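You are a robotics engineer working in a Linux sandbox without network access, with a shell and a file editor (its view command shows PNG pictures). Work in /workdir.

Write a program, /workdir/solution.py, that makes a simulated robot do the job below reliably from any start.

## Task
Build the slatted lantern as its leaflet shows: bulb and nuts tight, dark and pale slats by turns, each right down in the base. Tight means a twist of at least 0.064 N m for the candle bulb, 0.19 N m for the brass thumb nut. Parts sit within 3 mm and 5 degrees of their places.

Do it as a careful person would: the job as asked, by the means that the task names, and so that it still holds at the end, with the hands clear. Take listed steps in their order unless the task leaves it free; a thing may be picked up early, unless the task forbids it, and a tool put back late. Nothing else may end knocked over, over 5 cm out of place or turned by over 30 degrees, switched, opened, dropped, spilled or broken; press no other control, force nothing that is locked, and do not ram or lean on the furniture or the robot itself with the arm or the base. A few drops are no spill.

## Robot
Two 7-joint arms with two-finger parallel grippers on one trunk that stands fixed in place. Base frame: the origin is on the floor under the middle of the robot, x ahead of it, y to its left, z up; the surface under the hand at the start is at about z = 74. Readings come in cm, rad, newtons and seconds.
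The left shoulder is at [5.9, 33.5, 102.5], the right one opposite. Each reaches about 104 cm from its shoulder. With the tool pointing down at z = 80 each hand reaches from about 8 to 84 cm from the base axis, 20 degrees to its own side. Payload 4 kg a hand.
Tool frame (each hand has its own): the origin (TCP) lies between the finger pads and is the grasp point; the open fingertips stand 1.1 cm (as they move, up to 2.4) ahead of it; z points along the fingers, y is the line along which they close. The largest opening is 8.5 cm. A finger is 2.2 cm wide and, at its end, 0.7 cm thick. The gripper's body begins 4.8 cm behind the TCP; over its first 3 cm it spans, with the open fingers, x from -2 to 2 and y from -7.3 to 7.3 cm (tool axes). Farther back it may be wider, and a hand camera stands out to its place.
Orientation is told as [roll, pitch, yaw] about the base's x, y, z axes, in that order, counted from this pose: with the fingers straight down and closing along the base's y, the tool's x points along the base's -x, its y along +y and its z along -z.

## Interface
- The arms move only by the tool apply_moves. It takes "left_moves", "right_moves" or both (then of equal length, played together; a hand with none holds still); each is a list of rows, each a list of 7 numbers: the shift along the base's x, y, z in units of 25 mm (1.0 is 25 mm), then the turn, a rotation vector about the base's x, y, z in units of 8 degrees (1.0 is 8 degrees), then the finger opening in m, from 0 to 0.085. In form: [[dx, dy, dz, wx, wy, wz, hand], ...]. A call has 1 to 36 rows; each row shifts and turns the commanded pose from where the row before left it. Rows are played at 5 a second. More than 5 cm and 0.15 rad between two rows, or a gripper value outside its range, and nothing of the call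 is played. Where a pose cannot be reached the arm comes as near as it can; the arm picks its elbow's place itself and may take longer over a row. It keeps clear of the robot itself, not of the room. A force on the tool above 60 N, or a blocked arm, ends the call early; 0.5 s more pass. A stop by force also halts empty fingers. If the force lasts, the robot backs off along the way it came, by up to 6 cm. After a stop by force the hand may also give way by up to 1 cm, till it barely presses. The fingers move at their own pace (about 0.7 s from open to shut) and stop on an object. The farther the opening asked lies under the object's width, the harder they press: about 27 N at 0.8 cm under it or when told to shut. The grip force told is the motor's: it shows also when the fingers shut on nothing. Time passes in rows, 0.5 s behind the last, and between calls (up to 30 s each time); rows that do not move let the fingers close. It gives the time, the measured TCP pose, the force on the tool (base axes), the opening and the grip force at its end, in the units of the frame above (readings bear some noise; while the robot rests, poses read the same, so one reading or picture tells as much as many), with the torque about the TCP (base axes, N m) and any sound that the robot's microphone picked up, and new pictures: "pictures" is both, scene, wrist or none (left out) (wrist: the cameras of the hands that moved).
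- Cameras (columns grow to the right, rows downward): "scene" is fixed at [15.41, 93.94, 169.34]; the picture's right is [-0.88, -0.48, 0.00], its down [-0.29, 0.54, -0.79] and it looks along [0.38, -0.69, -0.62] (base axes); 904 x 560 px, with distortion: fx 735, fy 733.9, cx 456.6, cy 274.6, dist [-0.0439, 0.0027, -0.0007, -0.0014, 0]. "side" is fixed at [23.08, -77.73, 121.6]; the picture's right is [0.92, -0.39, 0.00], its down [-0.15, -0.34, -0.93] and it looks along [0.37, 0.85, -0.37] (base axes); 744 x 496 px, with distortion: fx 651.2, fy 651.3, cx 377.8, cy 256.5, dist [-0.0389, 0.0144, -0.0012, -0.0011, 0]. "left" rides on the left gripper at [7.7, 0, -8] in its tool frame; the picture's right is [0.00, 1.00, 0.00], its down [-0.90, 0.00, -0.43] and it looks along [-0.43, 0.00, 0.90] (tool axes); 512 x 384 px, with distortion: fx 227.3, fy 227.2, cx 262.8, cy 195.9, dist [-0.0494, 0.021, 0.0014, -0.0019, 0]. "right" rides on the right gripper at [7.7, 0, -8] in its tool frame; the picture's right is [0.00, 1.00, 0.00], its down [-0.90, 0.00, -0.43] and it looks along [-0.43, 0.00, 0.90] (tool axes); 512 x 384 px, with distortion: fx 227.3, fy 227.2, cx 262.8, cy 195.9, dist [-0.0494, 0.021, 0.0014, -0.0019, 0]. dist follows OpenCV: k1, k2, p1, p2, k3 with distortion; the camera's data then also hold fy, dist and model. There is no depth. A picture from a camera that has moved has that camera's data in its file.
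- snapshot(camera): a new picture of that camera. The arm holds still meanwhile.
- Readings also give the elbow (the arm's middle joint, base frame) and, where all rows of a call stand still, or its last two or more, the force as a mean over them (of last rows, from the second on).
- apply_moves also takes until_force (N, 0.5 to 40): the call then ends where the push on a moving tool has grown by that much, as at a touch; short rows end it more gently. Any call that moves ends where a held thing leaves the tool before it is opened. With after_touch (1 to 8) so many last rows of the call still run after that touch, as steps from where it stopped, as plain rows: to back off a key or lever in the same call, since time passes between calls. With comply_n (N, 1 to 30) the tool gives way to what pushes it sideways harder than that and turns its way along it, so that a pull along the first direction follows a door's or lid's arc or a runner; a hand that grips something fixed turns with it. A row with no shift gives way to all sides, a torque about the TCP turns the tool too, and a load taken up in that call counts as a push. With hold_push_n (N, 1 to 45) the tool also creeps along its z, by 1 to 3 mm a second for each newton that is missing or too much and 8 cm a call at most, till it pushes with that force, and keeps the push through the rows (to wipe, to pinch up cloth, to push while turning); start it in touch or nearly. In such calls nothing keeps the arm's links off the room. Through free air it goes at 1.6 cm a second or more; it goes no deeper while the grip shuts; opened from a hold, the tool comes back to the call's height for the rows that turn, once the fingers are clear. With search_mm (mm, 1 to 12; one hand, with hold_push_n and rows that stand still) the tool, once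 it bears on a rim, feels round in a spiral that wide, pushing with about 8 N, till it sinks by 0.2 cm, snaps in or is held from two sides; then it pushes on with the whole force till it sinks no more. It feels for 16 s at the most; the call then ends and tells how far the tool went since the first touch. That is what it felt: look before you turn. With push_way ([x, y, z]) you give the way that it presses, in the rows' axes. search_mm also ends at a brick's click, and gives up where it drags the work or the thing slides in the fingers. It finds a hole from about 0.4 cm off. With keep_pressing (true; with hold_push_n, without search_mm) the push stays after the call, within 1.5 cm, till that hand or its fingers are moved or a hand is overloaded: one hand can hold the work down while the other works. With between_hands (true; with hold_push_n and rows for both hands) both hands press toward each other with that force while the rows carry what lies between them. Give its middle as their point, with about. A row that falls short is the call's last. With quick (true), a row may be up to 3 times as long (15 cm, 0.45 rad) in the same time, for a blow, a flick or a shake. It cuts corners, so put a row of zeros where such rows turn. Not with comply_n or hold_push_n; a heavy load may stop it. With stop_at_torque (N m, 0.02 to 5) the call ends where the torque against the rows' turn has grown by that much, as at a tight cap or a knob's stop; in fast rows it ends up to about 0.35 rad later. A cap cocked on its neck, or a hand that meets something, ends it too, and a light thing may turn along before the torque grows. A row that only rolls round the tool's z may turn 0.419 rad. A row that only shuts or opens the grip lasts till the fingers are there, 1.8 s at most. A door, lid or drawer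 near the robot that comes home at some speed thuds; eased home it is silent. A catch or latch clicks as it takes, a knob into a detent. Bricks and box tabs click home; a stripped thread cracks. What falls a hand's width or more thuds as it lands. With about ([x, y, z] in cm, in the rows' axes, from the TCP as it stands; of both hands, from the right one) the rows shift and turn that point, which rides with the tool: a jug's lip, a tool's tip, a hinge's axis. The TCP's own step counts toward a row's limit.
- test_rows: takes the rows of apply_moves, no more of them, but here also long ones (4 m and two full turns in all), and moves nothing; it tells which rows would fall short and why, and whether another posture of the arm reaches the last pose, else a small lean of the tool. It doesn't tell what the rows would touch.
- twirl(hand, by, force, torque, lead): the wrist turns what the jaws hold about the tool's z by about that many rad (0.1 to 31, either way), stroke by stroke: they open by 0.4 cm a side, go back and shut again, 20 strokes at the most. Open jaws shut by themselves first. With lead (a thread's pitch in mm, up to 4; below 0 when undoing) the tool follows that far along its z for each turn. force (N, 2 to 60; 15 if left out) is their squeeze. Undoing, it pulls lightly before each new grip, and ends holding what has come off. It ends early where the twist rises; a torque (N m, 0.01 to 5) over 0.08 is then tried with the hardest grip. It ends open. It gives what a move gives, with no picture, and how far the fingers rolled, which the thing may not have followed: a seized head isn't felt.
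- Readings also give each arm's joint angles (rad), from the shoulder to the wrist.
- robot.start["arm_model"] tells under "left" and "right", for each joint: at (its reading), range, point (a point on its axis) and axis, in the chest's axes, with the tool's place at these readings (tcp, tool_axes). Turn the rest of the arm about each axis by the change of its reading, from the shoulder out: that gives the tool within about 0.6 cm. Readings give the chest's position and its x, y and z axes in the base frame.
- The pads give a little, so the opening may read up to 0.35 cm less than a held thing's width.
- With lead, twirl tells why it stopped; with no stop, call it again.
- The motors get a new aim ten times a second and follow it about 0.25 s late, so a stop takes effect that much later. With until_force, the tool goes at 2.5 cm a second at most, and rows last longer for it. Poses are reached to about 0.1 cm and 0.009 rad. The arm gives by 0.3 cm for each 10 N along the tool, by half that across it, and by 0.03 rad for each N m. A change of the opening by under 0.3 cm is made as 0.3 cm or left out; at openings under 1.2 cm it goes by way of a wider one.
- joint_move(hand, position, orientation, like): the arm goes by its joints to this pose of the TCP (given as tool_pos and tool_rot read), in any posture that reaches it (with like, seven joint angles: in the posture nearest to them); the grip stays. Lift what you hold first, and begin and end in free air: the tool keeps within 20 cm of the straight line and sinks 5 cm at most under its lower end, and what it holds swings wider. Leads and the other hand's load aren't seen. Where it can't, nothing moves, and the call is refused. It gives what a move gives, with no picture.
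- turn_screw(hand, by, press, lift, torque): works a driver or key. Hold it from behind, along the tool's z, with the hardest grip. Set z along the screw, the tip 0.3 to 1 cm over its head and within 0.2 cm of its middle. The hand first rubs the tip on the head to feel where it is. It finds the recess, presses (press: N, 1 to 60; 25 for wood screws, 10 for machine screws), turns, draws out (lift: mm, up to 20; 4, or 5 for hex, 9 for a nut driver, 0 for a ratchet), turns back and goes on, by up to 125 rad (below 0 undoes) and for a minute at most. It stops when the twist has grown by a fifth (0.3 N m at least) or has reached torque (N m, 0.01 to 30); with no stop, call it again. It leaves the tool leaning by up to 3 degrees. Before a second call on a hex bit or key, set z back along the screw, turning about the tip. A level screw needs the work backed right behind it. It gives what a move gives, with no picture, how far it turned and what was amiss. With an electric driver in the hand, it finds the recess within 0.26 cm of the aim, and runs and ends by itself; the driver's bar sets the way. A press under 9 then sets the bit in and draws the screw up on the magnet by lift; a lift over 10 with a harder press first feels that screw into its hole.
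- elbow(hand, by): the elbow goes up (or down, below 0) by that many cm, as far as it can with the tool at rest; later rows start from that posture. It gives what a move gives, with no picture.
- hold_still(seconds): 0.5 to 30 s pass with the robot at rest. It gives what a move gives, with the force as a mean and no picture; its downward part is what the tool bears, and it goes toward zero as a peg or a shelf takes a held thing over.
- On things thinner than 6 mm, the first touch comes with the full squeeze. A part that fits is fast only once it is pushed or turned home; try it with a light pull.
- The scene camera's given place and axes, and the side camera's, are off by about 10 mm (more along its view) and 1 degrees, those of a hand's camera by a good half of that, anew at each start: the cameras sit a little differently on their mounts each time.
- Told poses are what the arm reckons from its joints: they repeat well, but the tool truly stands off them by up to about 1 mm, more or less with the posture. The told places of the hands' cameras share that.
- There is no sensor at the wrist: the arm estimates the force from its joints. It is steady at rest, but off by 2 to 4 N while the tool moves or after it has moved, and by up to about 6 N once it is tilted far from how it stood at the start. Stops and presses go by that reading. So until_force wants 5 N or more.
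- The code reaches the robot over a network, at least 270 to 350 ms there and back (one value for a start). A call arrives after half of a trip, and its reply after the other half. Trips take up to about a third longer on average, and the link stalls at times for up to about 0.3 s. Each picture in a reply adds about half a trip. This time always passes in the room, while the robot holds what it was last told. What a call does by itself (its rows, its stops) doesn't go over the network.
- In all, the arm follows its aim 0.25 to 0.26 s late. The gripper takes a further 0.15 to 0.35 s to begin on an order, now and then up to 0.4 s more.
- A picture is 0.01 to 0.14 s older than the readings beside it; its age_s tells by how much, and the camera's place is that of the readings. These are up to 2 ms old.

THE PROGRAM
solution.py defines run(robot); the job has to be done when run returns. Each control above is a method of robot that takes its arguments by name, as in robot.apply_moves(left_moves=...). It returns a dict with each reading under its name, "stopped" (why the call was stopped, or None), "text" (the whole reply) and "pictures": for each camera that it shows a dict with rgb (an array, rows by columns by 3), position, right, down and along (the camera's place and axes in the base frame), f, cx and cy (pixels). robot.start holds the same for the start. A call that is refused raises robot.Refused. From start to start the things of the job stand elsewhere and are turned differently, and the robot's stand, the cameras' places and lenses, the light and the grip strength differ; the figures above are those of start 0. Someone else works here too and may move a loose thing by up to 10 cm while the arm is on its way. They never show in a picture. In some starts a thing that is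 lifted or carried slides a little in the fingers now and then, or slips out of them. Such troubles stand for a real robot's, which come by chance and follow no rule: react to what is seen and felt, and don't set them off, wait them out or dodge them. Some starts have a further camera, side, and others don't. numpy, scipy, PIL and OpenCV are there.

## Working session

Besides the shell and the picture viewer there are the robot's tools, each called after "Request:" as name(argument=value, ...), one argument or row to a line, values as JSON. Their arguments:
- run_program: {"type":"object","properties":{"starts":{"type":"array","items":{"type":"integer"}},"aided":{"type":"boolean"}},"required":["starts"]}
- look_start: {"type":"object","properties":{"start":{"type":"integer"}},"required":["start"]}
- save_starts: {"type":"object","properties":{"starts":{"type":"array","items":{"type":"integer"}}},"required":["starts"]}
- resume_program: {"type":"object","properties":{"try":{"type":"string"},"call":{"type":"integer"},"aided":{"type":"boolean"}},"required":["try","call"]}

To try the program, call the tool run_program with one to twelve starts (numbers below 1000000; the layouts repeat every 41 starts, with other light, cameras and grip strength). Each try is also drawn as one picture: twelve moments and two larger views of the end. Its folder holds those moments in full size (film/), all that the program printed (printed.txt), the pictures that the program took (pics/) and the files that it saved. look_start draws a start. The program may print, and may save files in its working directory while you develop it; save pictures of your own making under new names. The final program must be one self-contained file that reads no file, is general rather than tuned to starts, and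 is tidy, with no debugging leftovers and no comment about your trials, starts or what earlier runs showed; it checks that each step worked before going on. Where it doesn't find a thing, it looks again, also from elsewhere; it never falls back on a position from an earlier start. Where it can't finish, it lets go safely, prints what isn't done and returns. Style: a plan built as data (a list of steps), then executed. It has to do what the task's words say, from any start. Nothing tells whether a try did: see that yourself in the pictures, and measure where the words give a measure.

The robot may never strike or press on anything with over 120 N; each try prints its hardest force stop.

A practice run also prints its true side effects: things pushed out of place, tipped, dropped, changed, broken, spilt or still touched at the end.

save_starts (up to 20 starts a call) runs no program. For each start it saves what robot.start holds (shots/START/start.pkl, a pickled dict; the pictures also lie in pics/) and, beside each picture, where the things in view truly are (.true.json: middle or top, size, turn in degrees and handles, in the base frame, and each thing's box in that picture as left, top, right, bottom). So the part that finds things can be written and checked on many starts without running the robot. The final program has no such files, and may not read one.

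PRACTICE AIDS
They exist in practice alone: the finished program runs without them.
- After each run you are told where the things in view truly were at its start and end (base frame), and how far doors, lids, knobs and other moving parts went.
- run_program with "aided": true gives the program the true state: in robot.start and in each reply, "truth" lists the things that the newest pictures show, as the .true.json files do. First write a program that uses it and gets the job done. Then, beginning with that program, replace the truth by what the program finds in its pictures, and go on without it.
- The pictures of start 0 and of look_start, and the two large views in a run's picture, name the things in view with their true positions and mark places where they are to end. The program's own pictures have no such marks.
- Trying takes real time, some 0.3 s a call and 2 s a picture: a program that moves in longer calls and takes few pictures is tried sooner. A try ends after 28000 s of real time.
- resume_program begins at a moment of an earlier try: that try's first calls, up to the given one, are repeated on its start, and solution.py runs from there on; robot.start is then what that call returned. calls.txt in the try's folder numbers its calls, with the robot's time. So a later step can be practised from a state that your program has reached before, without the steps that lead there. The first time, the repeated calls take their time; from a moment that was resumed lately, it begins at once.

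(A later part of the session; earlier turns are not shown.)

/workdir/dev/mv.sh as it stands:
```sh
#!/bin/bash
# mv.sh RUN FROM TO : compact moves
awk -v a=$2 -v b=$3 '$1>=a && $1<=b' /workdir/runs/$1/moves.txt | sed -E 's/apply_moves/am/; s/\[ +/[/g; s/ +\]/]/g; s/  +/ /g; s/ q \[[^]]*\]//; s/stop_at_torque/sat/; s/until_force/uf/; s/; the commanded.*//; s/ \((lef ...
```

View /workdir/v/rs.png

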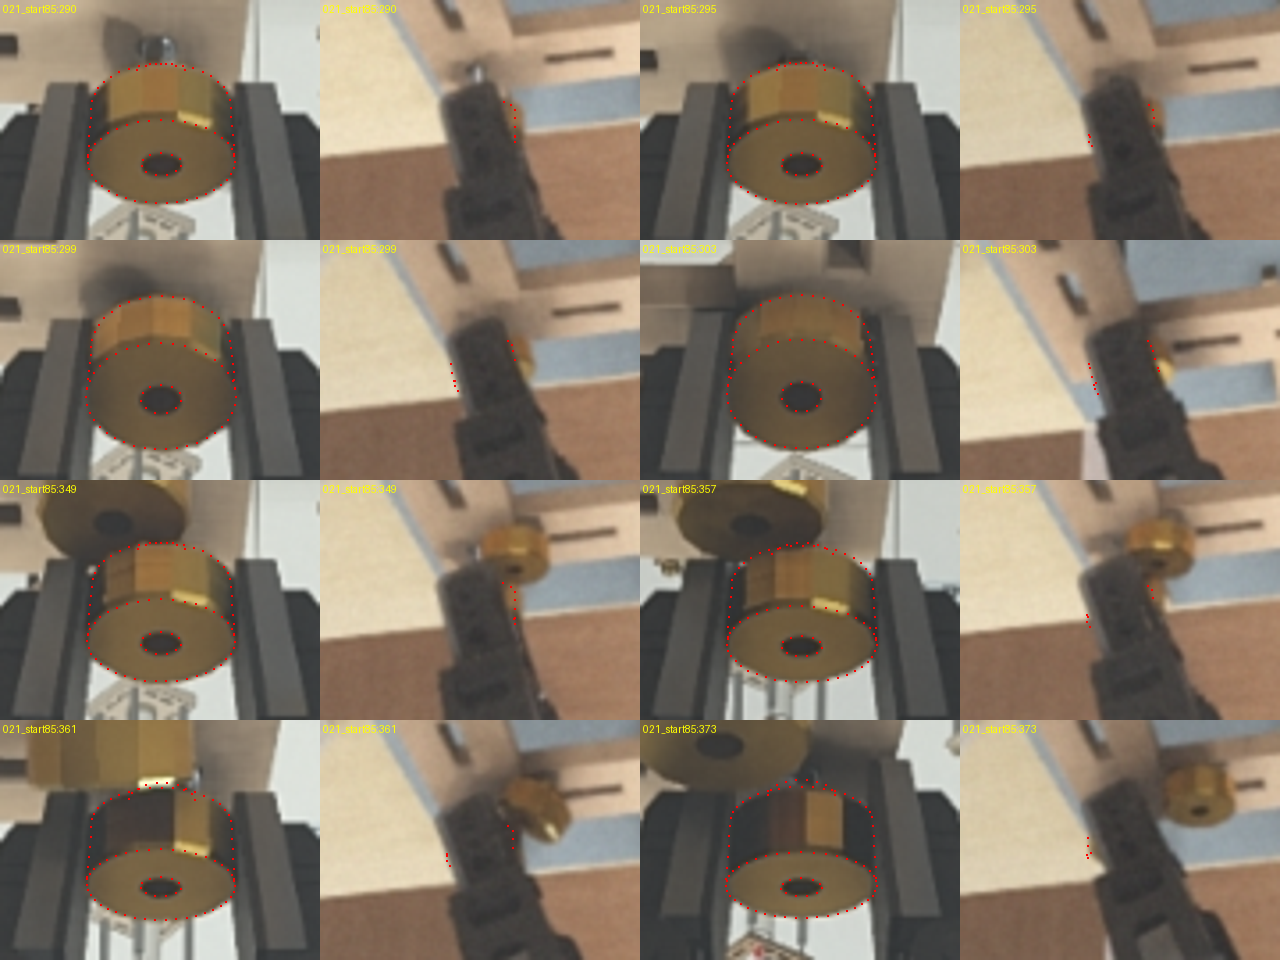

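```bash
cd /workdir/dev; sed -n "/^STEP 16 /,\$p" ../runs/021_start138/log.txt | grep -v "slat\|sleeve\|holder\|steer\|watch" | sed -E 's/ cpu [0-9.]+//; s/\| (brass|top).*//; s/ agr [0-9.]+//; s/corner |thumb |brass |candle |opal |top //; s/\[ +/[/g; s/ +\]/]/g; s/  +/ /g' | cut -c1-170 | head -150
```

```text
STEP 16 call 443 t=1210.2 real 2552: nut onto the near right rod
 pick 443 left [47.73 19.6 76.68] yaw 30 lean 16 held [-0.56 0. -1.05] yaw 0 lean 165 open 4.2 cost 0.12
 sight 445 l nut: [47.28 19.33 75.63] ax [-0.7 0.1] tilt 179.3 hd -0.0 moved [0.05 0.01 0.] 0.0deg merit 0.61 seen 1.00
 sight 447 l nut: [47.27 19.34 75.63] ax [-0.6 0.1] tilt 179.4 hd -0.0 moved [-0.01 0.01 0.] 0.1deg merit 0.67 seen 1.00
 sight 453 l nut: [62.94 16.97 96.78] ax [-1.2 -0.7] tilt 178.6 hd -134.9 moved [-0. -0.02 0.05] 1.4deg merit 0.58 seen 1.00
 sight 457 lr nut: [62.95 16.85 78.1] ax [0. 0.5] tilt 179.5 hd -134.9 moved [0.02 -0.02 -0.16] 1.9deg merit 0.59 seen 1.87 
 lower 463 short -0.00 miss [0.08 0.01] f [-1.2 1.1 1.3] op 2.55 TOUCH
 sight 465 lr nut: [63.02 16.98 76.73] ax [1.8 2.6] tilt 176.9 hd -134.9 moved [0.01 0.03 0.02] 2.7deg merit 0.59 seen 1.87 
 pick 467 left [63.42 17.29 77.81] yaw 40 lean 12 held [-0.56 0. -1.05] yaw 0 lean 165 open 4.2 cost 0.10
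 sight 469 l nut: [63.01 16.95 76.73] ax [1.8 2.6] tilt 176.8 hd -134.9 moved [-0.02 -0.03 0.] 0.0deg merit 0.75 seen 1.00
 sight 471 l nut: [62.97 16.98 76.73] ax [1.8 2.6] tilt 176.8 hd -134.9 moved [-0.03 0.03 0.] 0.0deg merit 0.59 seen 1.00
 sight 478 l nut: [62.97 16.83 96.8] ax [-0. -0.5] tilt 179.5 hd -135.1 moved [0.01 -0.07 0.04] 0.3deg merit 0.60 seen 1.00
 sight 481 lr nut: [62.86 16.87 78.35] ax [-2.4 -2.5] tilt 176.6 hd -135.1 moved [-0.03 0. 0.1] 3.1deg merit 0.61 seen 1.85 
 lower 483 short 0.15 miss [-0.02 -0.01] f [-0.7 -0.4 0.6] op 2.55 TOUCH
 sight 485 lr nut: [62.99 17.02 76.65] ax [7.4 7.8] tilt 169.2 hd -135.1 moved [0.07 0.1 -0.23] 10.8deg merit 0.48 seen 1.85 
 pick 487 left [63.4 17.46 77.94] yaw 47 lean 19 held [-0.84 0. -1.16] yaw 0 lean 150 open 4.2 cost 0.31
 sight 489 l nut: [62.9 16.94 76.65] ax [7.4 7.8] tilt 169.2 hd -135.1 moved [-0.09 -0.08 -0.] 0.0deg merit 0.75 seen 1.00
 sight 491 l nut: [62.89 16.9 76.65] ax [7.4 7.8] tilt 169.2 hd -135.1 moved [-0.01 -0.04 0.] 0.0deg merit 0.54 seen 1.00
 sight 497 l nut: [62.98 16.99 97.12] ax [-4.6 -8.] tilt 170.8 hd -119.9 moved [0.03 0.03 0.4] 9.4deg merit 0.66 seen 1.00
 sight 500 lr nut: [62.95 16.95 78.27] ax [-1. -1.] tilt 178.6 hd -120.0 moved [-0.02 0.04 -0.4] 8.2deg merit 0.54 seen 1.76 
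 lower 501 short 0.04 miss [-0.02 -0.04] f [-2.2 0. 6.] op 2.55 
 sight 503 lr nut: [62.9 16.82 76.91] ax [0.2 0.8] tilt 179.2 hd -120.0 moved [-0.02 -0.07 0.15] 2.4deg merit 0.61 seen 1.82 
 lower 505 short 0.05 miss [0.09 -0.] f [2.3 7.2 17.5] op 2.55 
 sight 507 lr nut: [63.02 16.92 76.74] ax [1.3 1.6] tilt 177.9 hd -119.7 moved [-0.02 -0.01 -0.03] 0.6deg merit 0.54 seen 1.82 
 pick 509 left [63.39 17.29 77.81] yaw 45 lean 13 held [-0.56 0. -1.05] yaw 0 lean 165 open 4.2 cost 0.11
 sight 511 l nut: [62.99 16.99 76.74] ax [1.3 1.7] tilt 177.9 hd -119.7 moved [-0.03 0.07 0.] 0.0deg merit 0.76 seen 1.00
 sight 513 l nut: [62.99 17. 76.74] ax [1.3 1.7] tilt 177.9 hd -119.7 moved [0. 0.01 0.] 0.0deg merit 0.64 seen 1.00
 sight 519 l nut: [62.97 16.88 96.75] ax [-0.4 0.2] tilt 179.6 hd -135.1 moved [0.01 -0.03 0.05] 0.4deg merit 0.58 seen 1.00
 sight 522 lr nut: [62.88 16.88 78.29] ax [-1.6 -0.9] tilt 178.2 hd -135.1 moved [-0.03 -0.02 0.03] 1.1deg merit 0.58 seen 1.85 
 lower 528 short 0.12 miss [0.01 0.01] f [-2.6 0.3 5.8] op 2.47 
 sight 530 lr nut: [63. 17.01 76.7] ax [2.8 2.4] tilt 176.3 hd -135.1 moved [0.05 0.06 -0.13] 4.4deg merit 0.46 seen 1.85 
nut onto the near right rod: no nut can be taken to its place
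 RECOVER 532
 survey lantern [66.94 0.93 77.52] ax [0. 0.] tilt 0.0 hd -0.0
 nut [62.93 16.88 76.73] ax [2.6 2.] tilt 176.7 hd -135.1 0.72
 pick 558 left [63.32 17.19 77.81] yaw 38 lean 12 held [-0.56 0. -1.05] yaw 0 lean 165 open 4.2 cost 0.11
 sight 560 l nut: [62.98 16.93 76.73] ax [2.6 2.1] tilt 176.7 hd -135.1 moved [0.05 0.05 0.] 0.0deg merit 0.71 seen 1.00
 sight 562 l nut: [62.94 16.93 76.74] ax [2.6 2.1] tilt 176.7 hd -135.1 moved [-0.04 -0.01 0.] 0.0deg merit 0.64 seen 1.00
nut onto the near right rod: the left arm stopped: stopped in row 4 (left hand): the held thing left the tool; the commanded pose is now the measured one
 RECOVER 566
 survey lantern [66.94 0.93 77.52] ax [0. 0.] tilt 0.0 hd -0.0
 nut [62.93 16.87 76.75] ax [2.4 2.1] tilt 176.8 hd -135.1 0.71
 pick 591 left [63.31 17.2 77.83] yaw 41 lean 12 held [-0.56 0. -1.05] yaw 0 lean 165 open 4.2 cost 0.10
 sight 593 l nut: [62.97 16.88 76.75] ax [2.4 2.2] tilt 176.7 hd -135.1 moved [0.04 0.02 0.] 0.0deg merit 0.74 seen 1.00
 sight 595 l nut: [62.96 16.92 76.75] ax [2.4 2.2] tilt 176.8 hd -135.1 moved [-0.01 0.03 0.] 0.1deg merit 0.59 seen 1.00
 sight 601 l nut: [62.95 16.96 96.8] ax [-0.4 -0.7] tilt 179.2 hd -134.8 moved [-0.03 -0.07 0.02] 0.7deg merit 0.60 seen 1.00
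 sight 606 lr nut: [62.86 16.83 77.97] ax [0.3 1.1] tilt 178.9 hd -134.9 moved [-0.02 0.03 -0.2] 1.8deg merit 0.56 seen 1.83 
 lower 609 short 0.16 miss [0.04 -0.08] f [-1.3 -1. 1.4] op 2.37 TOUCH
 sight 611 lr nut: [63.02 16.92 76.66] ax [6.6 7.3] tilt 170.1 hd -134.9 moved [0.04 0.07 -0.22] 8.9deg merit 0.53 seen 1.86 
 pick 613 left [63.44 17.39 77.95] yaw 48 lean 20 held [-0.84 0. -1.16] yaw 0 lean 150 open 4.2 cost 0.30
 sight 615 l nut: [62.99 16.85 76.66] ax [6.6 7.3] tilt 170.1 hd -134.9 moved [-0.03 -0.07 -0.] 0.0deg merit 0.76 seen 1.00
 sight 617 l nut: [62.97 16.83 76.67] ax [6.6 7.3] tilt 170.1 hd -134.9 moved [-0.02 -0.03 0.] 0.0deg merit 0.62 seen 1.00
 sight 623 l nut: [63.03 16.94 96.72] ax [-0.1 -0.9] tilt 179.0 hd -119.8 moved [0.05 0.02 0.03] 0.8deg merit 0.44 seen 1.00
 sight 626 lr nut: [62.97 16.93 78.25] ax [-1.2 -2.6] tilt 177.1 hd -120.0 moved [-0.01 0.01 0.06] 2.0deg merit 0.52 seen 1.76 
 lower 629 short 0.16 miss [0.07 -0.06] f [-0.1 0.6 2.4] op 2.37 TOUCH
 sight 631 lr nut: [63.02 16.92 76.95] ax [-2.1 -0.5] tilt 177.8 hd -119.8 moved [0.01 0.05 0.07] 1.0deg merit 0.58 seen 1.74 
 lower 633 short 0.09 miss [0.69 0.45] f [-0.4 0.6 3.7] op 2.37 
 sight 635 lr nut: [63.62 17.31 76.76] ax [-0.5 1.4] tilt 178.5 hd -119.4 moved [-0.01 -0.07 -0.05] 2.1deg merit 0.60 seen 1.76 
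 pick 637 left [64.02 17.68 77.81] yaw 45 lean 14 held [-0.56 0. -1.05] yaw 0 lean 165 open 4.2 cost 0.10
 sight 639 l nut: [63.53 17.29 76.76] ax [-0.4 1.5] tilt 178.5 hd -119.4 moved [-0.08 -0.02 -0.] 0.0deg merit 0.73 seen 1.00
 sight 641 l nut: [63.53 17.29 76.76] ax [-0.4 1.5] tilt 178.5 hd -119.4 moved [-0.01 -0. 0.] 0.1deg merit 0.58 seen 1.00
 sight 647 l nut: [63.07 16.94 96.78] ax [-0.8 -0.9] tilt 178.8 hd -134.8 moved [0. -0.04 0.05] 1.4deg merit 0.59 seen 1.00
 sight 650 lr nut: [62.84 16.88 78.17] ax [-2. -1.3] tilt 177.6 hd -134.8 moved [-0.03 -0.03 -0.03] 0.6deg merit 0.63 seen 1.85 
 lower 652 short 0.10 miss [0.08 -0.02] f [-0.6 -0.4 0.9] op 2.52 TOUCH
 sight 654 lr nut: [63.05 16.99 76.7] ax [7. 6.3] tilt 170.5 hd -134.8 moved [0.03 0.08 -0.13] 10.2deg merit 0.39 seen 1.85 
 pick 656 left [63.46 16.99 77.81] yaw 13 lean 8 held [-0.56 0. -1.05] yaw 0 lean 165 open 4.2 cost 0.20
 sight 659 l nut: [63. 16.91 76.7] ax [6.9 6.3] tilt 170.6 hd -134.8 moved [-0.05 -0.08 -0.] 0.0deg merit 0.74 seen 1.00
 sight 661 l nut: [63.03 16.91 76.7] ax [6.9 6.4] tilt 170.6 hd -134.8 moved [0.03 0. 0.] 0.1deg merit 0.49 seen 1.00
 sight 667 l nut: [62.94 16.93 96.77] ax [-1.6 -2.1] tilt 177.4 hd -135.1 moved [-0.01 -0.04 0.06] 2.4deg merit 0.59 seen 1.00
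 sight 671 lr nut: [62.87 16.92 78.28] ax [-2.2 -3.6] tilt 175.8 hd -135.2 moved [-0.04 -0.03 0.07] 1.9deg merit 0.59 seen 1.85 
 lower 673 short 0.14 miss [0.06 -0.] f [-0.9 -0.1 1.9] op 2.39 TOUCH
 sight 675 lr nut: [63.02 17. 76.69] ax [3.8 3.6] tilt 174.8 hd -135.2 moved [0.02 0.07 -0.16] 5.3deg merit 0.42 seen 1.85 
nut onto the near right rod: no nut can be taken to its place
 RECOVER 677
 survey lantern [66.94 0.93 77.52] ax [0. 0.] tilt 0.0 hd -0.0
 nut [62.94 16.93 76.73] ax [3.3 3.2] tilt 175.4 hd -135.2 0.68
 pick 701 left [63.28 17.26 77.82] yaw 44 lean 10 held [-0.56 0. -1.05] yaw 0 lean 165 open 4.2 cost 0.11
 sight 703 l nut: [62.97 16.95 76.73] ax [3.3 3.2] tilt 175.4 hd -135.2 moved [0.03 0.03 0.] 0.0deg merit 0.76 seen 1.00
 sight 705 l nut: [62.96 16.93 76.73] ax [3.2 3.2] tilt 175.5 hd -135.2 moved [-0.01 -0.03 0.] 0.1deg merit 0.66 seen 1.00
 sight 711 l nut: [63.03 16.94 96.75] ax [-0.2 -0.4] tilt 179.6 hd -135.1 moved [0.04 -0.01 0.06] 0.4deg merit 0.62 seen 1.00
 sight 715 lr nut: [62.88 16.89 78.31] ax [-0.7 -0.9] tilt 178.9 hd -135.1 moved [-0.07 -0.01 0.03] 0.9deg merit 0.59 seen 1.81 
 lower 716 short 0.17 miss [-0.05 -0.07] f [-1. 0.4 -0.1] op 2.37 TOUCH
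 sight 718 lr nut: [62.95 16.93 76.75] ax [1.7 1.] tilt 178.0 hd -135.1 moved [0.05 0.07 -0.15] 3.1deg merit 0.45 seen 1.85 
 pick 720 left [63.31 17.31 77.81] yaw 45 lean 13 held [-0.56 0. -1.05] yaw 0 lean 165 open 4.2 cost 0.10
 sight 722 l nut: [62.89 16.84 76.75] ax [1.7 1.1] tilt 178.0 hd -135.1 moved [-0.05 -0.08 -0.] 0.0deg merit 0.73 seen 1.00
 sight 724 l nut: [62.92 16.89 76.75] ax [1.7 1.1] tilt 178.0 hd -135.1 moved [0.02 0.04 0.] 0.0deg merit 0.59 seen 1.00
 sight 730 l nut: [62.93 16.88 96.79] ax [-0. -0.2] tilt 179.8 hd -135.0 moved [0.02 -0.03 0.04] 0.1deg merit 0.56 seen 1.00
 sight 733 lr nut: [62.99 16.93 78.28] ax [-1.3 -0.7] tilt 178.5 hd -135.0 moved [-0.06 0. 0.01] 2.1deg merit 0.57 seen 1.83 
 lower 734 short 0.06 miss [-0.01 -0.01] f [1. 1.4 2.7] op 2.37 TOUCH
 sight 736 lr nut: [63.01 16.97 76.67] ax [1.8 2.3] tilt 177.1 hd -135.0 moved [0.08 0.05 -0.11] 4.3deg merit 0.42 seen 1.85 
 pick 738 left [63.37 17.33 77.75] yaw 45 lean 12 held [-0.56 0. -1.05] yaw 0 lean 165 open 4.2 cost 0.11
 sight 740 l nut: [62.97 16.91 76.67] ax [1.8 2.3] tilt 177.1 hd -135.0 moved [-0.04 -0.06 -0.] 0.0deg merit 0.73 seen 1.00
 sight 742 l nut: [62.96 16.93 76.67] ax [1.8 2.3] tilt 177.0 hd -135.0 moved [-0.01 0.01 0.] 0.0deg merit 0.58 seen 1.00
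 sight 748 l nut: [62.95 16.89 96.79] ax [-0.2 -0.2] tilt 179.7 hd -135.0 moved [0.02 -0.05 0.05] 0.7deg merit 0.61 seen 1.00
 sight 751 lr nut: [62.91 16.86 78.28] ax [-1.2 -1.] tilt 178.4 hd -135.0 moved [-0.07 -0.01 0.06] 0.8deg merit 0.56 seen 1.84 
 lower 755 short 0.11 miss [0.05 -0.1] f [-0.7 0.5 6.7] op 2.37 
 sight 757 lr nut: [63.06 16.89 76.74] ax [0.9 1.6] tilt 178.2 hd -134.9 moved [0.08 0.06 -0.09] 3.3deg merit 0.38 seen 1.85 
 pick 759 left [63.45 17.26 77.81] yaw 45 lean 13 held [-0.56 0. -1.05] yaw 0 lean 165 open 4.2 cost 0.10
 sight 761 l nut: [62.99 16.84 76.74] ax [0.9 1.6] tilt 178.1 hd -134.9 moved [-0.07 -0.06 -0.] 0.0deg merit 0.72 seen 1.00
 sight 763 l nut: [63.03 16.86 76.75] ax [0.9 1.6] tilt 178.1 hd -134.9 moved [0.05 0.02 0.] 0.0deg merit 0.58 seen 1.00
 sight 769 l nut: [62.99 16.84 96.75] ax [0.1 0.3] tilt 179.7 hd -134.9 moved [0.01 -0.03 0.03] 0.1deg merit 0.60 seen 1.00
 sight 772 lr nut: [62.91 16.95 78.23] ax [-0.6 -0.5] tilt 179.2 hd -135.0 moved [-0.02 0.01 -0.06] 0.9deg merit 0.55 seen 1.84 
 lower 773 short 0.04 miss [-0.09 0.03] f [0.4 0. 2.8] op 2.37 TOUCH
 sight 775 lr nut: [62.9 17.01 76.63] ax [5.2 5.6] tilt 172.3 hd -135.0 moved [0.05 0.05 -0.13] 8.5deg merit 0.46 seen 1.85 
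nut onto the near right rod: no nut can be taken to its place
 RECOVER 777
 survey lantern [66.94 0.93 77.52] ax [0. 0.] tilt 0.0 hd -0.0
 nut [62.79 16.84 76.69] ax [4.8 5.1] tilt 173.0 hd -135.0 0.69
 pick 803 left [63.24 16.91 77.79] yaw 17 lean 10 held [-0.56 0. -1.05] yaw 0 lean 165 open 4.2 cost 0.16
 sight 805 l nut: [62.81 16.89 76.69] ax [4.8 5.1] tilt 173.0 hd -135.0 moved [0.02 0.05 0.] 0.0deg merit 0.76 seen 1.00
 sight 807 l nut: [62.84 16.9 76.69] ax [4.7 5.1] tilt 173.1 hd -135.0 moved [0.03 0. 0.] 0.1deg merit 0.55 seen 1.00
 SOUND 811 heard: thud | stops so far: 1, the hardest at 60 N | stopped in row 10 (left hand): the held thing left the tool; the commanded pose is now the measured one
nut onto the near right rod: the left arm stopped: stopped in row 10 (left hand): the held thing left the tool; the commanded pose is now the measured one
 RECOVER 811
 survey lantern [66.94 0.93 77.52] ax [0. 0.] tilt 0.0 hd -0.0
 nut [62.79 17.27 76.69] ax [4.3 4.7] tilt 173.6 hd -135.0 0.70
 pick 836 left [63.18 17.48 77.8] yaw 33 lean 9 held [-0.56 0. -1.05] yaw 0 lean 165 open 4.2 cost 0.11
 sight 838 l nut: [62.8 17.31 76.69] ax [4.3 4.7] tilt 173.6 hd -135.0 moved [0.01 0.04 0.] 0.0deg merit 0.74 seen 1.00
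 sight 840 l nut: [62.83 17.29 76.7] ax [4.3 4.7] tilt 173.7 hd -135.0 moved [0.02 -0.01 0.] 0.1deg merit 0.58 seen 1.00
 sight 846 l nut: [62.99 16.97 96.78] ax [-1.2 -1.4] tilt 178.2 hd -135.0 moved [0.01 -0.03 0.08] 1.7deg merit 0.63 seen 1.00
 sight 851 lr nut: [62.89 16.89 78.37] ax [-1.9 -2.1] tilt 177.1 hd -135.1 moved [-0.04 0. 0.12] 1.2deg merit 0.60 seen 1.83 
 lower 853 short 0.19 miss [0.02 -0.01] f [-1.3 -0.5 1.9] op 2.37 TOUCH
 sight 855 lr nut: [63.01 16.96 76.82] ax [1.7 1.6] tilt 177.7 hd -135.1 moved [0.05 0.03 -0.09] 2.3deg merit 0.45 seen 1.85 
 pick 857 left [63.38 17.32 77.89] yaw 45 lean 13 held [-0.56 0. -1.05] yaw 0 lean 165 open 4.2 cost 0.11
 sight 859 l nut: [62.99 16.92 76.82] ax [1.7 1.7] tilt 177.6 hd -135.1 moved [-0.02 -0.04 -0.] 0.1deg merit 0.73 seen 1.00
 sight 861 l nut: [62.98 16.89 76.82] ax [1.7 1.7] tilt 177.6 hd -135.1 moved [-0.01 -0.02 0.] 0.1deg merit 0.65 seen 1.00
 sight 868 l nut: [62.91 16.94 96.82] ax [-0.2 -0.4] tilt 179.5 hd -135.1 moved [-0.03 -0.07 -0.01] 0.3deg merit 0.60 seen 1.00
 sight 871 lr nut: [62.97 16.79 78.12] ax [-0.3 0.4] tilt 179.5 hd -134.7 moved [-0. 0.03 -0.02] 0.8deg merit 0.58 seen 1.83 
 lower 873 short 0.11 miss [-0.04 -0.04] f [0.9 0.2 1.9] op 2.37 TOUCH
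 sight 875 lr nut: [62.88 16.88 76.7] ax [7.4 8.3] tilt 168.9 hd -134.7 moved [-0.02 -0.01 -0.13] 11.0deg merit 0.59 seen 1.85 
 pick 877 left [63.28 17.33 77.99] yaw 48 lean 19 held [-0.84 0. -1.16] yaw 0 lean 150 open 4.2 cost 0.30
 sight 879 l nut: [62.86 16.81 76.69] ax [7.3 8.3] tilt 168.9 hd -134.7 moved [-0.02 -0.08 -0.] 0.0deg merit 0.74 seen 1.00
 sight 881 l nut: [62.87 16.8 76.7] ax [7.3 8.3] tilt 168.9 hd -134.7 moved [0. -0.01 0.] 0.0deg merit 0.57 seen 1.00
 sight 887 l nut: [62.97 16.96 97.04] ax [-4.9 -8.] tilt 170.6 hd -119.8 moved [0.03 0.03 0.38] 9.3deg merit 0.50 seen 1.00
 sight 891 lr nut: [62.98 16.94 78.38] ax [-2.1 -3.5] tilt 175.9 hd -120.1 moved [-0.02 0.01 -0.28] 5.2deg merit 0.52 seen 1.85 
 lower 893 short 0.21 miss [-0.08 0.04] f [0.3 0.3 1.1] op 2.37 TOUCH
 sight 895 lr nut: [62.91 16.98 76.86] ax [0.4 0.9] tilt 179.0 hd -120.1 moved [0.05 0.01 -0.06] 1.1deg merit 0.57 seen 1.87 
 pick 897 left [63.3 17.36 77.92] yaw 45 lean 14 held [-0.56 0. -1.05] yaw 0 lean 165 open 4.2 cost 0.10
 sight 899 l nut: [62.88 16.92 76.86] ax [0.5 0.9] tilt 179.0 hd -120.1 moved [-0.03 -0.06 -0.] 0.0deg merit 0.70 seen 1.00
 sight 901 l nut: [62.86 16.9 76.87] ax [0.5 1.] tilt 178.9 hd -120.1 moved [-0.02 -0.02 0.] 0.0deg merit 0.61 seen 1.00
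nut onto the near right rod: the left arm stopped: stopped in row 4 (left hand): the held thing left the tool; the commanded pose is now the measured one
 RECOVER 905
 survey lantern [66.94 0.93 77.52] ax [0. 0.] tilt 0.0 hd -0.0
 nut [62.75 17.13 76.79] ax [0.6 1.] tilt 178.9 hd -120.1 0.70
 pick 929 left [63.13 17.51 77.85] yaw 45 lean 14 held [-0.56 0. -1.05] yaw 0 lean 165 open 4.2 cost 0.10
 sight 931 l nut: [62.8 17.16 76.79] ax [0.6 1.] tilt 178.8 hd -120.1 moved [0.06 0.02 0.] 0.0deg merit 0.69 seen 1.00
 sight 933 l nut: [62.77 17.18 76.79] ax [0.6 1.1] tilt 178.8 hd -120.1 moved [-0.03 0.02 0.] 0.0deg merit 0.64 seen 1.00
 sight 939 l nut: [62.96 16.9 96.71] ax [0.5 1.] tilt 178.9 hd -135.4 moved [0.01 0.01 0.04] 1.0deg merit 0.59 seen 1.00
 sight 943 lr nut: [62.94 16.93 78.28] ax [-0.5 -0.5] tilt 179.3 hd -134.9 moved [-0.04 -0.02 -0.] 1.7deg merit 0.56 seen 1.84 
 lower 944 short 0.08 miss [-0.01 -0.05] f [-2.6 1.9 8.7] op 2.47 
```

```bash
cd /workdir/dev; W=230 ./mv.sh 021_start138 560 567; echo; W=230 ./mv.sh 021_start138 803 812; echo;  W=230 ./mv.sh 021_start138 1015 1030; tail -32 ../runs/021_start138/log.txt | grep -v "^      " | cut -c1-200
```

```text
560 snap left 172
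561 t=1584.7 am l 9 [63.34 17.21 81.77] yaw 38 lean 12 f [-1.1 1.2 0.7] tq [-0.25 0.13 0.0] op 4.24 sq 0.0 
562 snap left 173
563 t=1586.4 am l 1 [63.36 17.22 81.83] yaw 38 lean 12 f [-1.5 1.9 -0.3] tq [-0.3 0.06 0.02] op 4.24 sq 0.0 
564 t=1588.9 am l 4 {'uf': 12} [63.31 17.22 77.77] yaw 38 lean 12 f [-0.6 0.8 0.7] tq [-0.02 0.02 -0.1] op 4.24 sq 0.0 
565 t=1591.2 am l 1 [63.32 17.22 77.83] yaw 38 lean 12 f [-0.8 0.8 0.6] tq [-0.04 -0.02 -0.08] op 2.37 sq 29.3 
566 t=1592.9 am l 11 [63.31 17.19 84.02] yaw 38 lean 12 f [-1.3 0.6 -0.4] tq [-0.17 -0.03 -0.22] op 1.33 sq 0.1 stopped in row 4: the held thing left the tool
567 t=1595.3 am l 7 [63.26 17.19 97.57] yaw 38 lean 11 f [-0.4 1.0 -2.0] tq [-0.12 0.16 -0.25] op 1.61 sq 0.0 

803 snap right 273
804 t=2283.6 am l 6 [63.29 16.89 97.69] yaw 17 lean 10 f [-0.9 0.7 0.4] tq [-0.13 -0.15 0.0] op 4.21 sq 0.1 stops so far: 1 the hardest at 60 N
805 snap left 274
806 t=2287.0 am l 9 [63.23 16.99 81.69] yaw 17 lean 10 f [-0.2 0.6 0.3] tq [-0.11 0.1 -0.02] op 4.21 sq 0.0 stops so far: 1 the hardest at 60 N
807 snap left 275
808 t=2288.8 am l 1 [63.32 17.01 81.85] yaw 17 lean 9 f [-0.3 0.5 -0.6] tq [-0.17 0.14 -0.06] op 4.21 sq 0.1 stops so far: 1 the hardest at 60 N
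809 t=2291.3 am l 5 {'uf': 12} [63.29 16.96 77.7] yaw 17 lean 9 f [-0.9 -0.6 -0.1] tq [-0.05 0.02 0.05] op 4.21 sq 0.1 stops so far: 1 the hardest at 60 N
810 t=2293.0 am l 1 [63.31 16.92 77.8] yaw 17 lean 9 f [-0.5 -1.8 1.7] tq [-0.1 0.06 0.0] op 2.55 sq 28.7 stops so far: 1 the hardest at 60 N
811 t=2295.8 am l 11 [63.28 16.93 94.1] yaw 17 lean 9 f [-2.0 -0.3 -0.3] tq [0.05 -0.24 0.13] op 1.51 sq 0.1 heard: thud | stops so far: 1 the hardest at 60 N | stopped in row 10: the held thing left the tool
812 t=2297.1 am l 2 [63.29 16.96 97.66] yaw 17 lean 9 f [-1.8 0.0 0.1] tq [-0.01 -0.3 0.16] op 1.51 sq 0.1 stops so far: 1 the hardest at 60 N

1015 snap left 355
1016 snap right 356
1017 t=2908.4 am l 14 [57.96 18.96 106.95] yaw 180 lean 25 f [-1.1 0.0 0.3] tq [0.13 -0.11 -0.07] op 8.53 sq 0.1 stops so far: 1 the hardest at 60 N
1017 t=2908.4 am r 14 [57.95 -10.93 107.] yaw -180 lean 25 f [-1.0 0.4 1.0] tq [-0.03 -0.13 0.0] op 8.53 sq 0.1 stops so far: 1 the hardest at 60 N
1018 snap left 357
1019 snap right 358
1020 t=2913.3 am l 14 [61.04 9.99 105.99] yaw 100 lean 32 f [-0.9 2.1 0.7] tq [-0.14 -0.02 -0.13] op 8.53 sq 0.1 stops so far: 1 the hardest at 60 N
1020 t=2913.3 am r 14 [58.03 -34.01 107.] yaw -150 lean 20 f [0.6 -1.5 1.2] tq [0.16 0.16 0.01] op 8.53 sq 0.1 stops so far: 1 the hardest at 60 N
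1021 snap left 359
1022 snap right 360
1023 t=2917.6 am l 11 [55.01 6.06 106.98] yaw 30 lean 16 f [0.6 1.4 -0.4] tq [-0.25 0.08 -0.05] op 8.53 sq 0.1 stops so far: 1 the hardest at 60 N
1023 t=2917.6 am r 11 [61.03 -26.02 105.96] yaw -75 lean 19 f [-0.2 -0.8 2.2] tq [0.0 0.03 0.09] op 8.53 sq 0.0 stops so far: 1 the hardest at 60 N
1024 snap left 361
1025 snap right 362
1026 t=2922.2 am l 12 [51. 27.94 107.98] yaw -25 lean 8 f [-1.3 -0.7 0.1] tq [0.01 -0.21 0.03] op 8.53 sq 0.0 stops so far: 1 the hardest at 60 N
1026 t=2922.2 am r 12 [50.91 -40. 108.01] yaw -0 lean 20 f [0.2 -0.6 3.2] tq [-0.04 0.08 -0.19] op 8.53 sq 0.2 stops so far: 1 the hardest at 60 N
1027 snap left 363
1028 snap right 364
1029 t=2927.3 am l 8 [44.94 44.03 103.05] yaw 30 lean 0 f [-0.3 0.0 1.0] tq [0.21 -0.02 0.14] op 8.53 sq 0.1 stops so far: 1 the hardest at 60 N
1030 t=2929.6 am r 7 [45.02 -43.95 102.97] yaw -30 lean 0 f [-1.2 -1.0 2.7] tq [0.13 -0.25 -0.21] op 8.53 sq 0.2 stops so far: 1 the hardest at 60 N
    sight 974 l thumb nut: [63.02 16.93 76.82] ax [1.4 1.3] tilt 178.1 hd -135.2 moved [-0.04 -0.03  0.  ] 0.0deg merit 0.62 agr 0.62 seen 1.00 cpu 0.1
    sight 981 l thumb nut: [62.94 16.81 96.7 ] ax [-0.4  0.1] tilt 179.6 hd -134.5 moved [-0.01 -0.08  0.  ] 0.1deg merit 0.57 agr 0.57 seen 1.00 cpu 0.1
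    watch 981 [53.18 14.23 86.76] yaw 15 lean 35 cpu 0.2
    sight 984 lr thumb nut: [62.87 16.91 78.29] ax [0.1 1.1] tilt 178.9 hd -135.1 moved [-0.02  0.04  0.06] 0.8deg merit 0.60 agr 0.62 seen 1.82 cpu 0.3 | top frame off [-0.   -0.01  0.  ] -0.1
    steer 985 x1 miss [ 0.02 -0.04 -0.01] ax [0.11 1.07] tool [63.34 17.29 79.21] yaw 45 lean 15
    lower 986 short 0.20 miss [ 0.08 -0.1 ] f [0.3 1.2 0.7] op 2.37 TOUCH
    sight 988 lr thumb nut: [63.06 16.92 76.73] ax [2.6 3.9] tilt 175.3 hd -135.1 moved [ 0.05  0.08 -0.18] 3.8deg merit 0.40 agr 0.51 seen 1.85 cpu 0.3 | top frame off [0.   0.01 0.  ] 0.0
    pick 990 left [63.44 17.21 77.83] yaw 41 lean 11 held [-0.56  0.   -1.05] yaw 0 lean 165 open 4.2 cost 0.10
    sight 992 l thumb nut: [63.02 16.86 76.73] ax [2.6 3.9] tilt 175.3 hd -135.1 moved [-0.04 -0.05 -0.  ] 0.0deg merit 0.75 agr 0.75 seen 1.00 cpu 0.1
    sight 994 l thumb nut: [63.02 16.85 76.74] ax [2.6 3.9] tilt 175.3 hd -135.1 moved [-0.   -0.01  0.  ] 0.1deg merit 0.61 agr 0.61 seen 1.00 cpu 0.1
    sight 1000 l thumb nut: [62.99 16.9  96.72] ax [ 0.  -0.9] tilt 179.1 hd -135.1 moved [ 0.01 -0.03  0.05] 0.7deg merit 0.65 agr 0.65 seen 1.00 cpu 0.1
    watch 1000 [53.18 14.23 86.76] yaw 15 lean 35 cpu 0.1
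nut onto the near right rod: the thumb nut slipped out of the left hand
  RECOVER 1001
nut onto the near right rod: the left arm stopped: stopped in row 1 (left hand): the held thing left the tool; the commanded pose is now the measured one
STEP 17 call 1002 t=2868.6 real 5211: let go
STEP 18 call 1002 t=2868.6 real 5211: hands clear
hands clear: there is no free way for the left hand
  RECOVER 1002
    survey cpu 2 lantern [66.94  0.93 77.52] ax [0. 0.] tilt 0.0 hd -0.0
Not done: nut onto the near right rod; screw the near right nut tight; dark slat into the far side; dark slat into the left side; dark slat into the right side; dark slat into the near side; pale slat
END call 1030 t=2929.6 real 5262 pics 364
```

```bash
cd /workdir/dev; ./lg 021_start125 14 18 | grep -v "steer\|watch" | cut -c1-170; grep -B3 -A3 "fell short" ../runs/021_start83/log.txt | grep -v "^      " | cut -c1-170 | head -50
```

```text
STEP 14 call 484 t=1220.3 real 2572: nut onto the near left rod
 pick 484 left [57.49 -6.78 78.03] yaw 0 lean 5 open 4.2 cost 0.73
 sight 486 l nut: [57.55 -6.82 75.31] ax [-0. -0.] hd 0.0 moved [-0.08 -0.04 -0.] 0.0deg merit 0.75 seen 1.00
 sight 488 l nut: [57.52 -6.73 75.3] ax [0.1 0.] hd 0.0 moved [-0.03 0.08 -0.] 0.1deg merit 0.55 seen 1.00
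 sight 494 l nut: [61.16 11.57 95.25] ax [0.6 0.4] hd 30.1 moved [-0.02 -0.04 -0.02] 0.8deg merit 0.80 seen 1.00
nut onto the near left rod: the right arm stopped: the arm fell short
 RECOVER 495
 sight 500 l nut: [61.19 11.61 95.44] ax [-0. -0.] hd 30.0 moved [0.03 0.03 0.03] 0.1deg merit 0.80 seen 1.00
nut onto the near left rod: the right arm stopped: the arm fell short
 RECOVER 501
 sight 506 l nut: [61.19 11.51 95.3] ax [-0. 0.2] hd 15.2 moved [-0.01 -0.05 -0.03] 0.3deg merit 0.43 seen 1.00
 sight 510 lr nut: [61.14 11.71 92.92] ax [0. -0.] hd 14.7 moved [-0.07 0.1 -0.03] 0.3deg merit 0.25 seen 1.79 | top frame off [0.01 0.02 -0.01] 0.0
 lower 513 short 0.32 miss [0.04 -0.01] f [-1.4 -1. 1.9] op 2.37 TOUCH
 sight 515 lr nut: [61.23 11.59 92.51] ax [0. 0.2] hd 14.7 moved [0.02 -0.03 0.03] 0.2deg merit 0.45 seen 1.79 | top frame off [0. 0.02 -0.01] 0.0
 lower 519 short 0.10 miss [-0.01 0.01] f [-2.2 -0.6 8.4] op 2.37 
 sight 521 lr nut: [61.16 11.63 92.26] ax [1. 0.3] hd 14.7 moved [-0.01 -0.01 -0.] 1.0deg merit 0.39 seen 1.78 | top frame off [-0. 0.02 -0.01] 0.1
 sight 525 lr nut: [61.17 11.62 92.27] ax [0.5 0.1] hd 14.7 moved [-0. -0.01 0.1] 0.5deg merit 0.75 seen 1.98 | top frame off [0. 0.02 -0.01] 0.1
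STEP 15 call 525 t=1293.3 real 2701: screw the near left nut tight
 stroke left 21 [61.18 11.63 94.63] yaw -60 lean 0
 is_tight 548-554 -> True
 sight 557 lr nut: [61.23 11.7 91.64] ax [0.2 0.] hd 14.7 moved [0.06 0.07 -0.07] 0.2deg merit 0.47 seen 1.88 | top frame off [-0.03 0.1 -0.01] -0.3
STEP 16 call 557 t=1415.6 real 3020: nut onto the near right rod
 pick 557 left [49.06 17.51 76.82] yaw 15 lean 46 open 4.2 cost 2.07
 sight 560 l nut: [47.65 17.18 75.84] ax [-0.7 -1.4] hd -0.1 moved [-0.02 0.06 0.] 0.0deg merit 0.59 seen 1.00
 sight 562 l nut: [47.69 17.24 75.84] ax [-0.8 -1.4] hd -0.1 moved [0.04 0.06 0.] 0.1deg merit 0.60 seen 1.00
 sight 569 l nut: [58.24 20.1 96.46] ax [49.6 40.4] hd 42.9 moved [-0.01 0.04 -0.03] 0.9deg merit 0.30 seen 1.00
 sight 572 lr nut: [58.22 20.13 77.97] ax [49.4 40.4] hd -138.1 moved [0.07 -0.04 0.04] 4.6deg merit 0.61 seen 1.00 | top frame off [0. 0. 0.] 0.0
 lower 576 short 0.02 miss [0.02 0.04] f [-0.4 -1. 0.9] op 2.39 TOUCH
 sight 578 lr nut: [58.24 20.2 76.5] ax [49.7 40.3] hd -165.6 moved [0.01 -0. -0.] 0.4deg merit 0.48 seen 1.00 | top frame off [0. 0. 0.] 0.0
 pick 580 left [59.99 21.69 78.38] yaw 40 lean 30 open 4.2 cost 2.05
 sight 582 l nut: [58.35 20.42 76.5] ax [49.7 40.3] hd -168.3 moved [0.11 0.22 -0.] 0.0deg merit 0.63 seen 1.00
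 sight 584 l nut: [58.48 20.47 76.5] ax [49.7 40.3] hd -167.9 moved [0.13 0.05 -0.] 0.0deg merit 0.63 seen 1.00
nut onto the near right rod: the left arm stopped: stopped in row 6 (left hand): the held thing left the tool; the commanded pose is now the measured one
 RECOVER 588
 survey lantern [66.97 5.82 77.71] ax [0. 0.] hd -0.1
 pick 613 left [60.73 21.92 78.37] yaw 41 lean 30 open 4.2 cost 2.19
 sight 615 l nut: [59.12 20.42 76.5] ax [43.2 46.8] hd -164.3 moved [0.13 -0. -0.] 6.0deg merit 0.69 seen 1.00
 sight 617 l nut: [59.17 20.52 76.5] ax [43.2 46.8] hd -174.0 moved [0.05 0.11 -0.] 0.1deg merit 0.59 seen 1.00
 sight 623 l nut: [58.96 20.77 96.98] ax [-1.4 -0.1] hd 0.1 moved [0.07 0.02 0.04] 1.5deg merit 0.14 seen 1.00
 sight 628 lr nut: [59.08 20.79 76.85] ax [-2.1 0.7] hd -0.2 moved [-0. -0.14 0.04] 0.8deg merit 0.16 seen 1.36 | top frame off [-0. 0.08 0.] -0.2
 lower 632 short -0.02 miss [0.02 0.08] f [1. 1.2 5.4] op 2.37 
 sight 634 lr nut: [59.29 20.93 75.32] ax [-7.6 0.5] hd -0.1 moved [0.31 0.04 0.03] 7.4deg merit 0.18 seen 1.48 | top frame off [-0.01 0.07 -0.] -0.2
 pick 636 left [58.79 20.97 77.99] yaw -4 lean 13 open 4.2 cost 0.08
 sight 639 l nut: [59.12 20.85 75.31] ax [-7.6 0.5] hd -0.1 moved [-0.17 -0.09 -0.] 0.0deg merit 0.72 seen 1.00
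 sight 641 l nut: [59. 20.88 75.31] ax [-7.6 0.5] hd -0.1 moved [-0.12 0.03 -0.] 0.0deg merit 0.64 seen 1.00
 sight 647 l nut: [61.14 -0.1 95.34] ax [4.3 1.3] hd 15.1 moved [-0.11 -0.19 0.04] 4.6deg merit 0.67 seen 1.00
 sight 651 lr nut: [60.92 -0.17 93.2] ax [7.5 2.] hd 15.0 moved [-0.05 0.09 0.02] 3.2deg merit 0.64 seen 1.79 | top frame off [-0.03 0.11 -0.] -0.4
 sight 655 lr nut: [61.21 0.07 93.] ax [0.2 0.2] hd 15.0 moved [0.06 0.01 -0.03] 0.1deg merit 0.50 seen 1.78 | top frame off [-0.03 0.11 -0.] -0.4
 lower 656 short 0.35 miss [-0.01 0.04] f [-0.9 -0.1 1.9] op 2.37 TOUCH
 sight 658 lr nut: [61.13 0.06 92.55] ax [0.5 0.1] hd 15.0 moved [-0.01 -0.01 0.03] 0.2deg merit 0.40 seen 1.79 | top frame off [-0.02 0.11 -0.] -0.4
 lower 660 short 0.34 miss [-0.05 0.01] f [-1.1 0.3 1.6] op 2.37 TOUCH
 sight 662 lr nut: [61.18 0.04 92.56] ax [0.2 -0.] hd 15.1 moved [0.07 0.01 0.05] 0.2deg merit 0.46 seen 1.75 | top frame off [-0.02 0.11 -0.] -0.3
 lower 664 short 0.11 miss [0.16 -0.22] f [0.2 6. 13.6] op 2.37 
 sight 666 lr nut: [61.23 -0.05 92.26] ax [0.6 -0.6] hd 14.8 moved [-0.09 0.14 -0.02] 0.8deg merit 0.39 seen 1.75 | top frame off [0. 0.07 0.01] 0.4
nut onto the near right rod: the left arm stopped: the arm fell short
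 RECOVER 668
 survey lantern [66.97 5.82 77.71] ax [0. 0.] hd -0.1
STEP 17 call 692 t=1708.7 real 3505: screw the near right nut tight
 stroke left 21 [61.16 0.03 94.63] yaw -60 lean 0
 is_tight 715-717 -> True
 sight 720 lr nut: [61.16 -0.02 91.61] ax [0.1 0.1] hd 14.8 moved [-0. -0.05 -0.1] 0.1deg merit 0.78 seen 1.84 | top frame off [-0.08 0.06 0.] -0.0
STEP 18 call 720 t=1827.7 real 3885: dark slat into the far side
    steer 73 x0 miss [-0.03  0.06  0.01] ax [-0.02  0.48] tool [66.8   1.12 83.47] yaw -0 lean 23
    lower 74 short 2.78 miss [0.03 0.08] f [-1.   2.1 -2.5] op 5.68 TOUCH
    sight 76 lr brass collar: [66.99  0.93 80.52] ax [15.8 -0.6] tilt 15.8 hd -0.6 moved [-0.06 -0.06  0.26] 15.7deg merit 0.52 agr 0.60 seen 1.48 cpu 0.3
collar over the socket: the left arm stopped: the arm fell short
  RECOVER 80
    meet 83 left 7 None cpu 0.8
    meet 83 left 7 [ 49.78   1.46 106.24] yaw 90 lean 70 | take [ 49.99  -0.9  106.3 ] yaw -165 lean 71 | grip [-0.    0.   -0.25] yaw 143 lean 180 5.66 cpu 0.8
--
    sight 486 l thumb nut: [52.33 18.36 75.08] ax [-0. -0.] tilt 0.0 hd 0.0 moved [0.06 0.04 0.  ] 0.0deg merit 0.81 agr 0.81 seen 1.00 cpu 0.1
    sight 488 l thumb nut: [52.36 18.36 75.08] ax [0.1 0. ] tilt 0.1 hd 0.0 moved [0.03 0.   0.  ] 0.1deg merit 0.73 agr 0.73 seen 1.00 cpu 0.1
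    sight 494 l thumb nut: [61.28  6.66 95.04] ax [ 0.5 -0. ] tilt 0.5 hd 29.7 moved [-0.03  0.03  0.05] 0.6deg merit 0.78 agr 0.78 seen 1.00 cpu 0.1
nut onto the near left rod: the right arm stopped: the arm fell short
  RECOVER 495
    sight 500 l thumb nut: [61.2   6.55 95.14] ax [0.4 0.6] tilt 0.8 hd 30.2 moved [-0.01 -0.08  0.  ] 0.5deg merit 0.79 agr 0.79 seen 1.00 cpu 0.2
nut onto the near left rod: the right arm stopped: the arm fell short
  RECOVER 501
    sight 506 l thumb nut: [61.32  6.65 95.06] ax [-0.  -0.3] tilt 0.3 hd 29.9 moved [0.04 0.02 0.07] 0.2deg merit 0.78 agr 0.78 seen 1.00 cpu 0.1
nut onto the near left rod: the right arm stopped: the arm fell short
  RECOVER 507
    sight 512 l thumb nut: [61.16  6.62 95.12] ax [0.4 0.2] tilt 0.5 hd 29.9 moved [-0.1  -0.06 -0.08] 0.7deg merit 0.78 agr 0.78 seen 1.00 cpu 0.2
nut onto the near left rod: the right arm stopped: the arm fell short
  RECOVER 513
    sight 518 l thumb nut: [61.31  6.81 95.14] ax [-0.8 -0.6] tilt 1.0 hd 30.0 moved [0.07 0.04 0.07] 0.7deg merit 0.76 agr 0.76 seen 1.00 cpu 0.2
    watch 519 [ 46.1    5.94 105.42] yaw -1 lean 34 cpu 0.3
```

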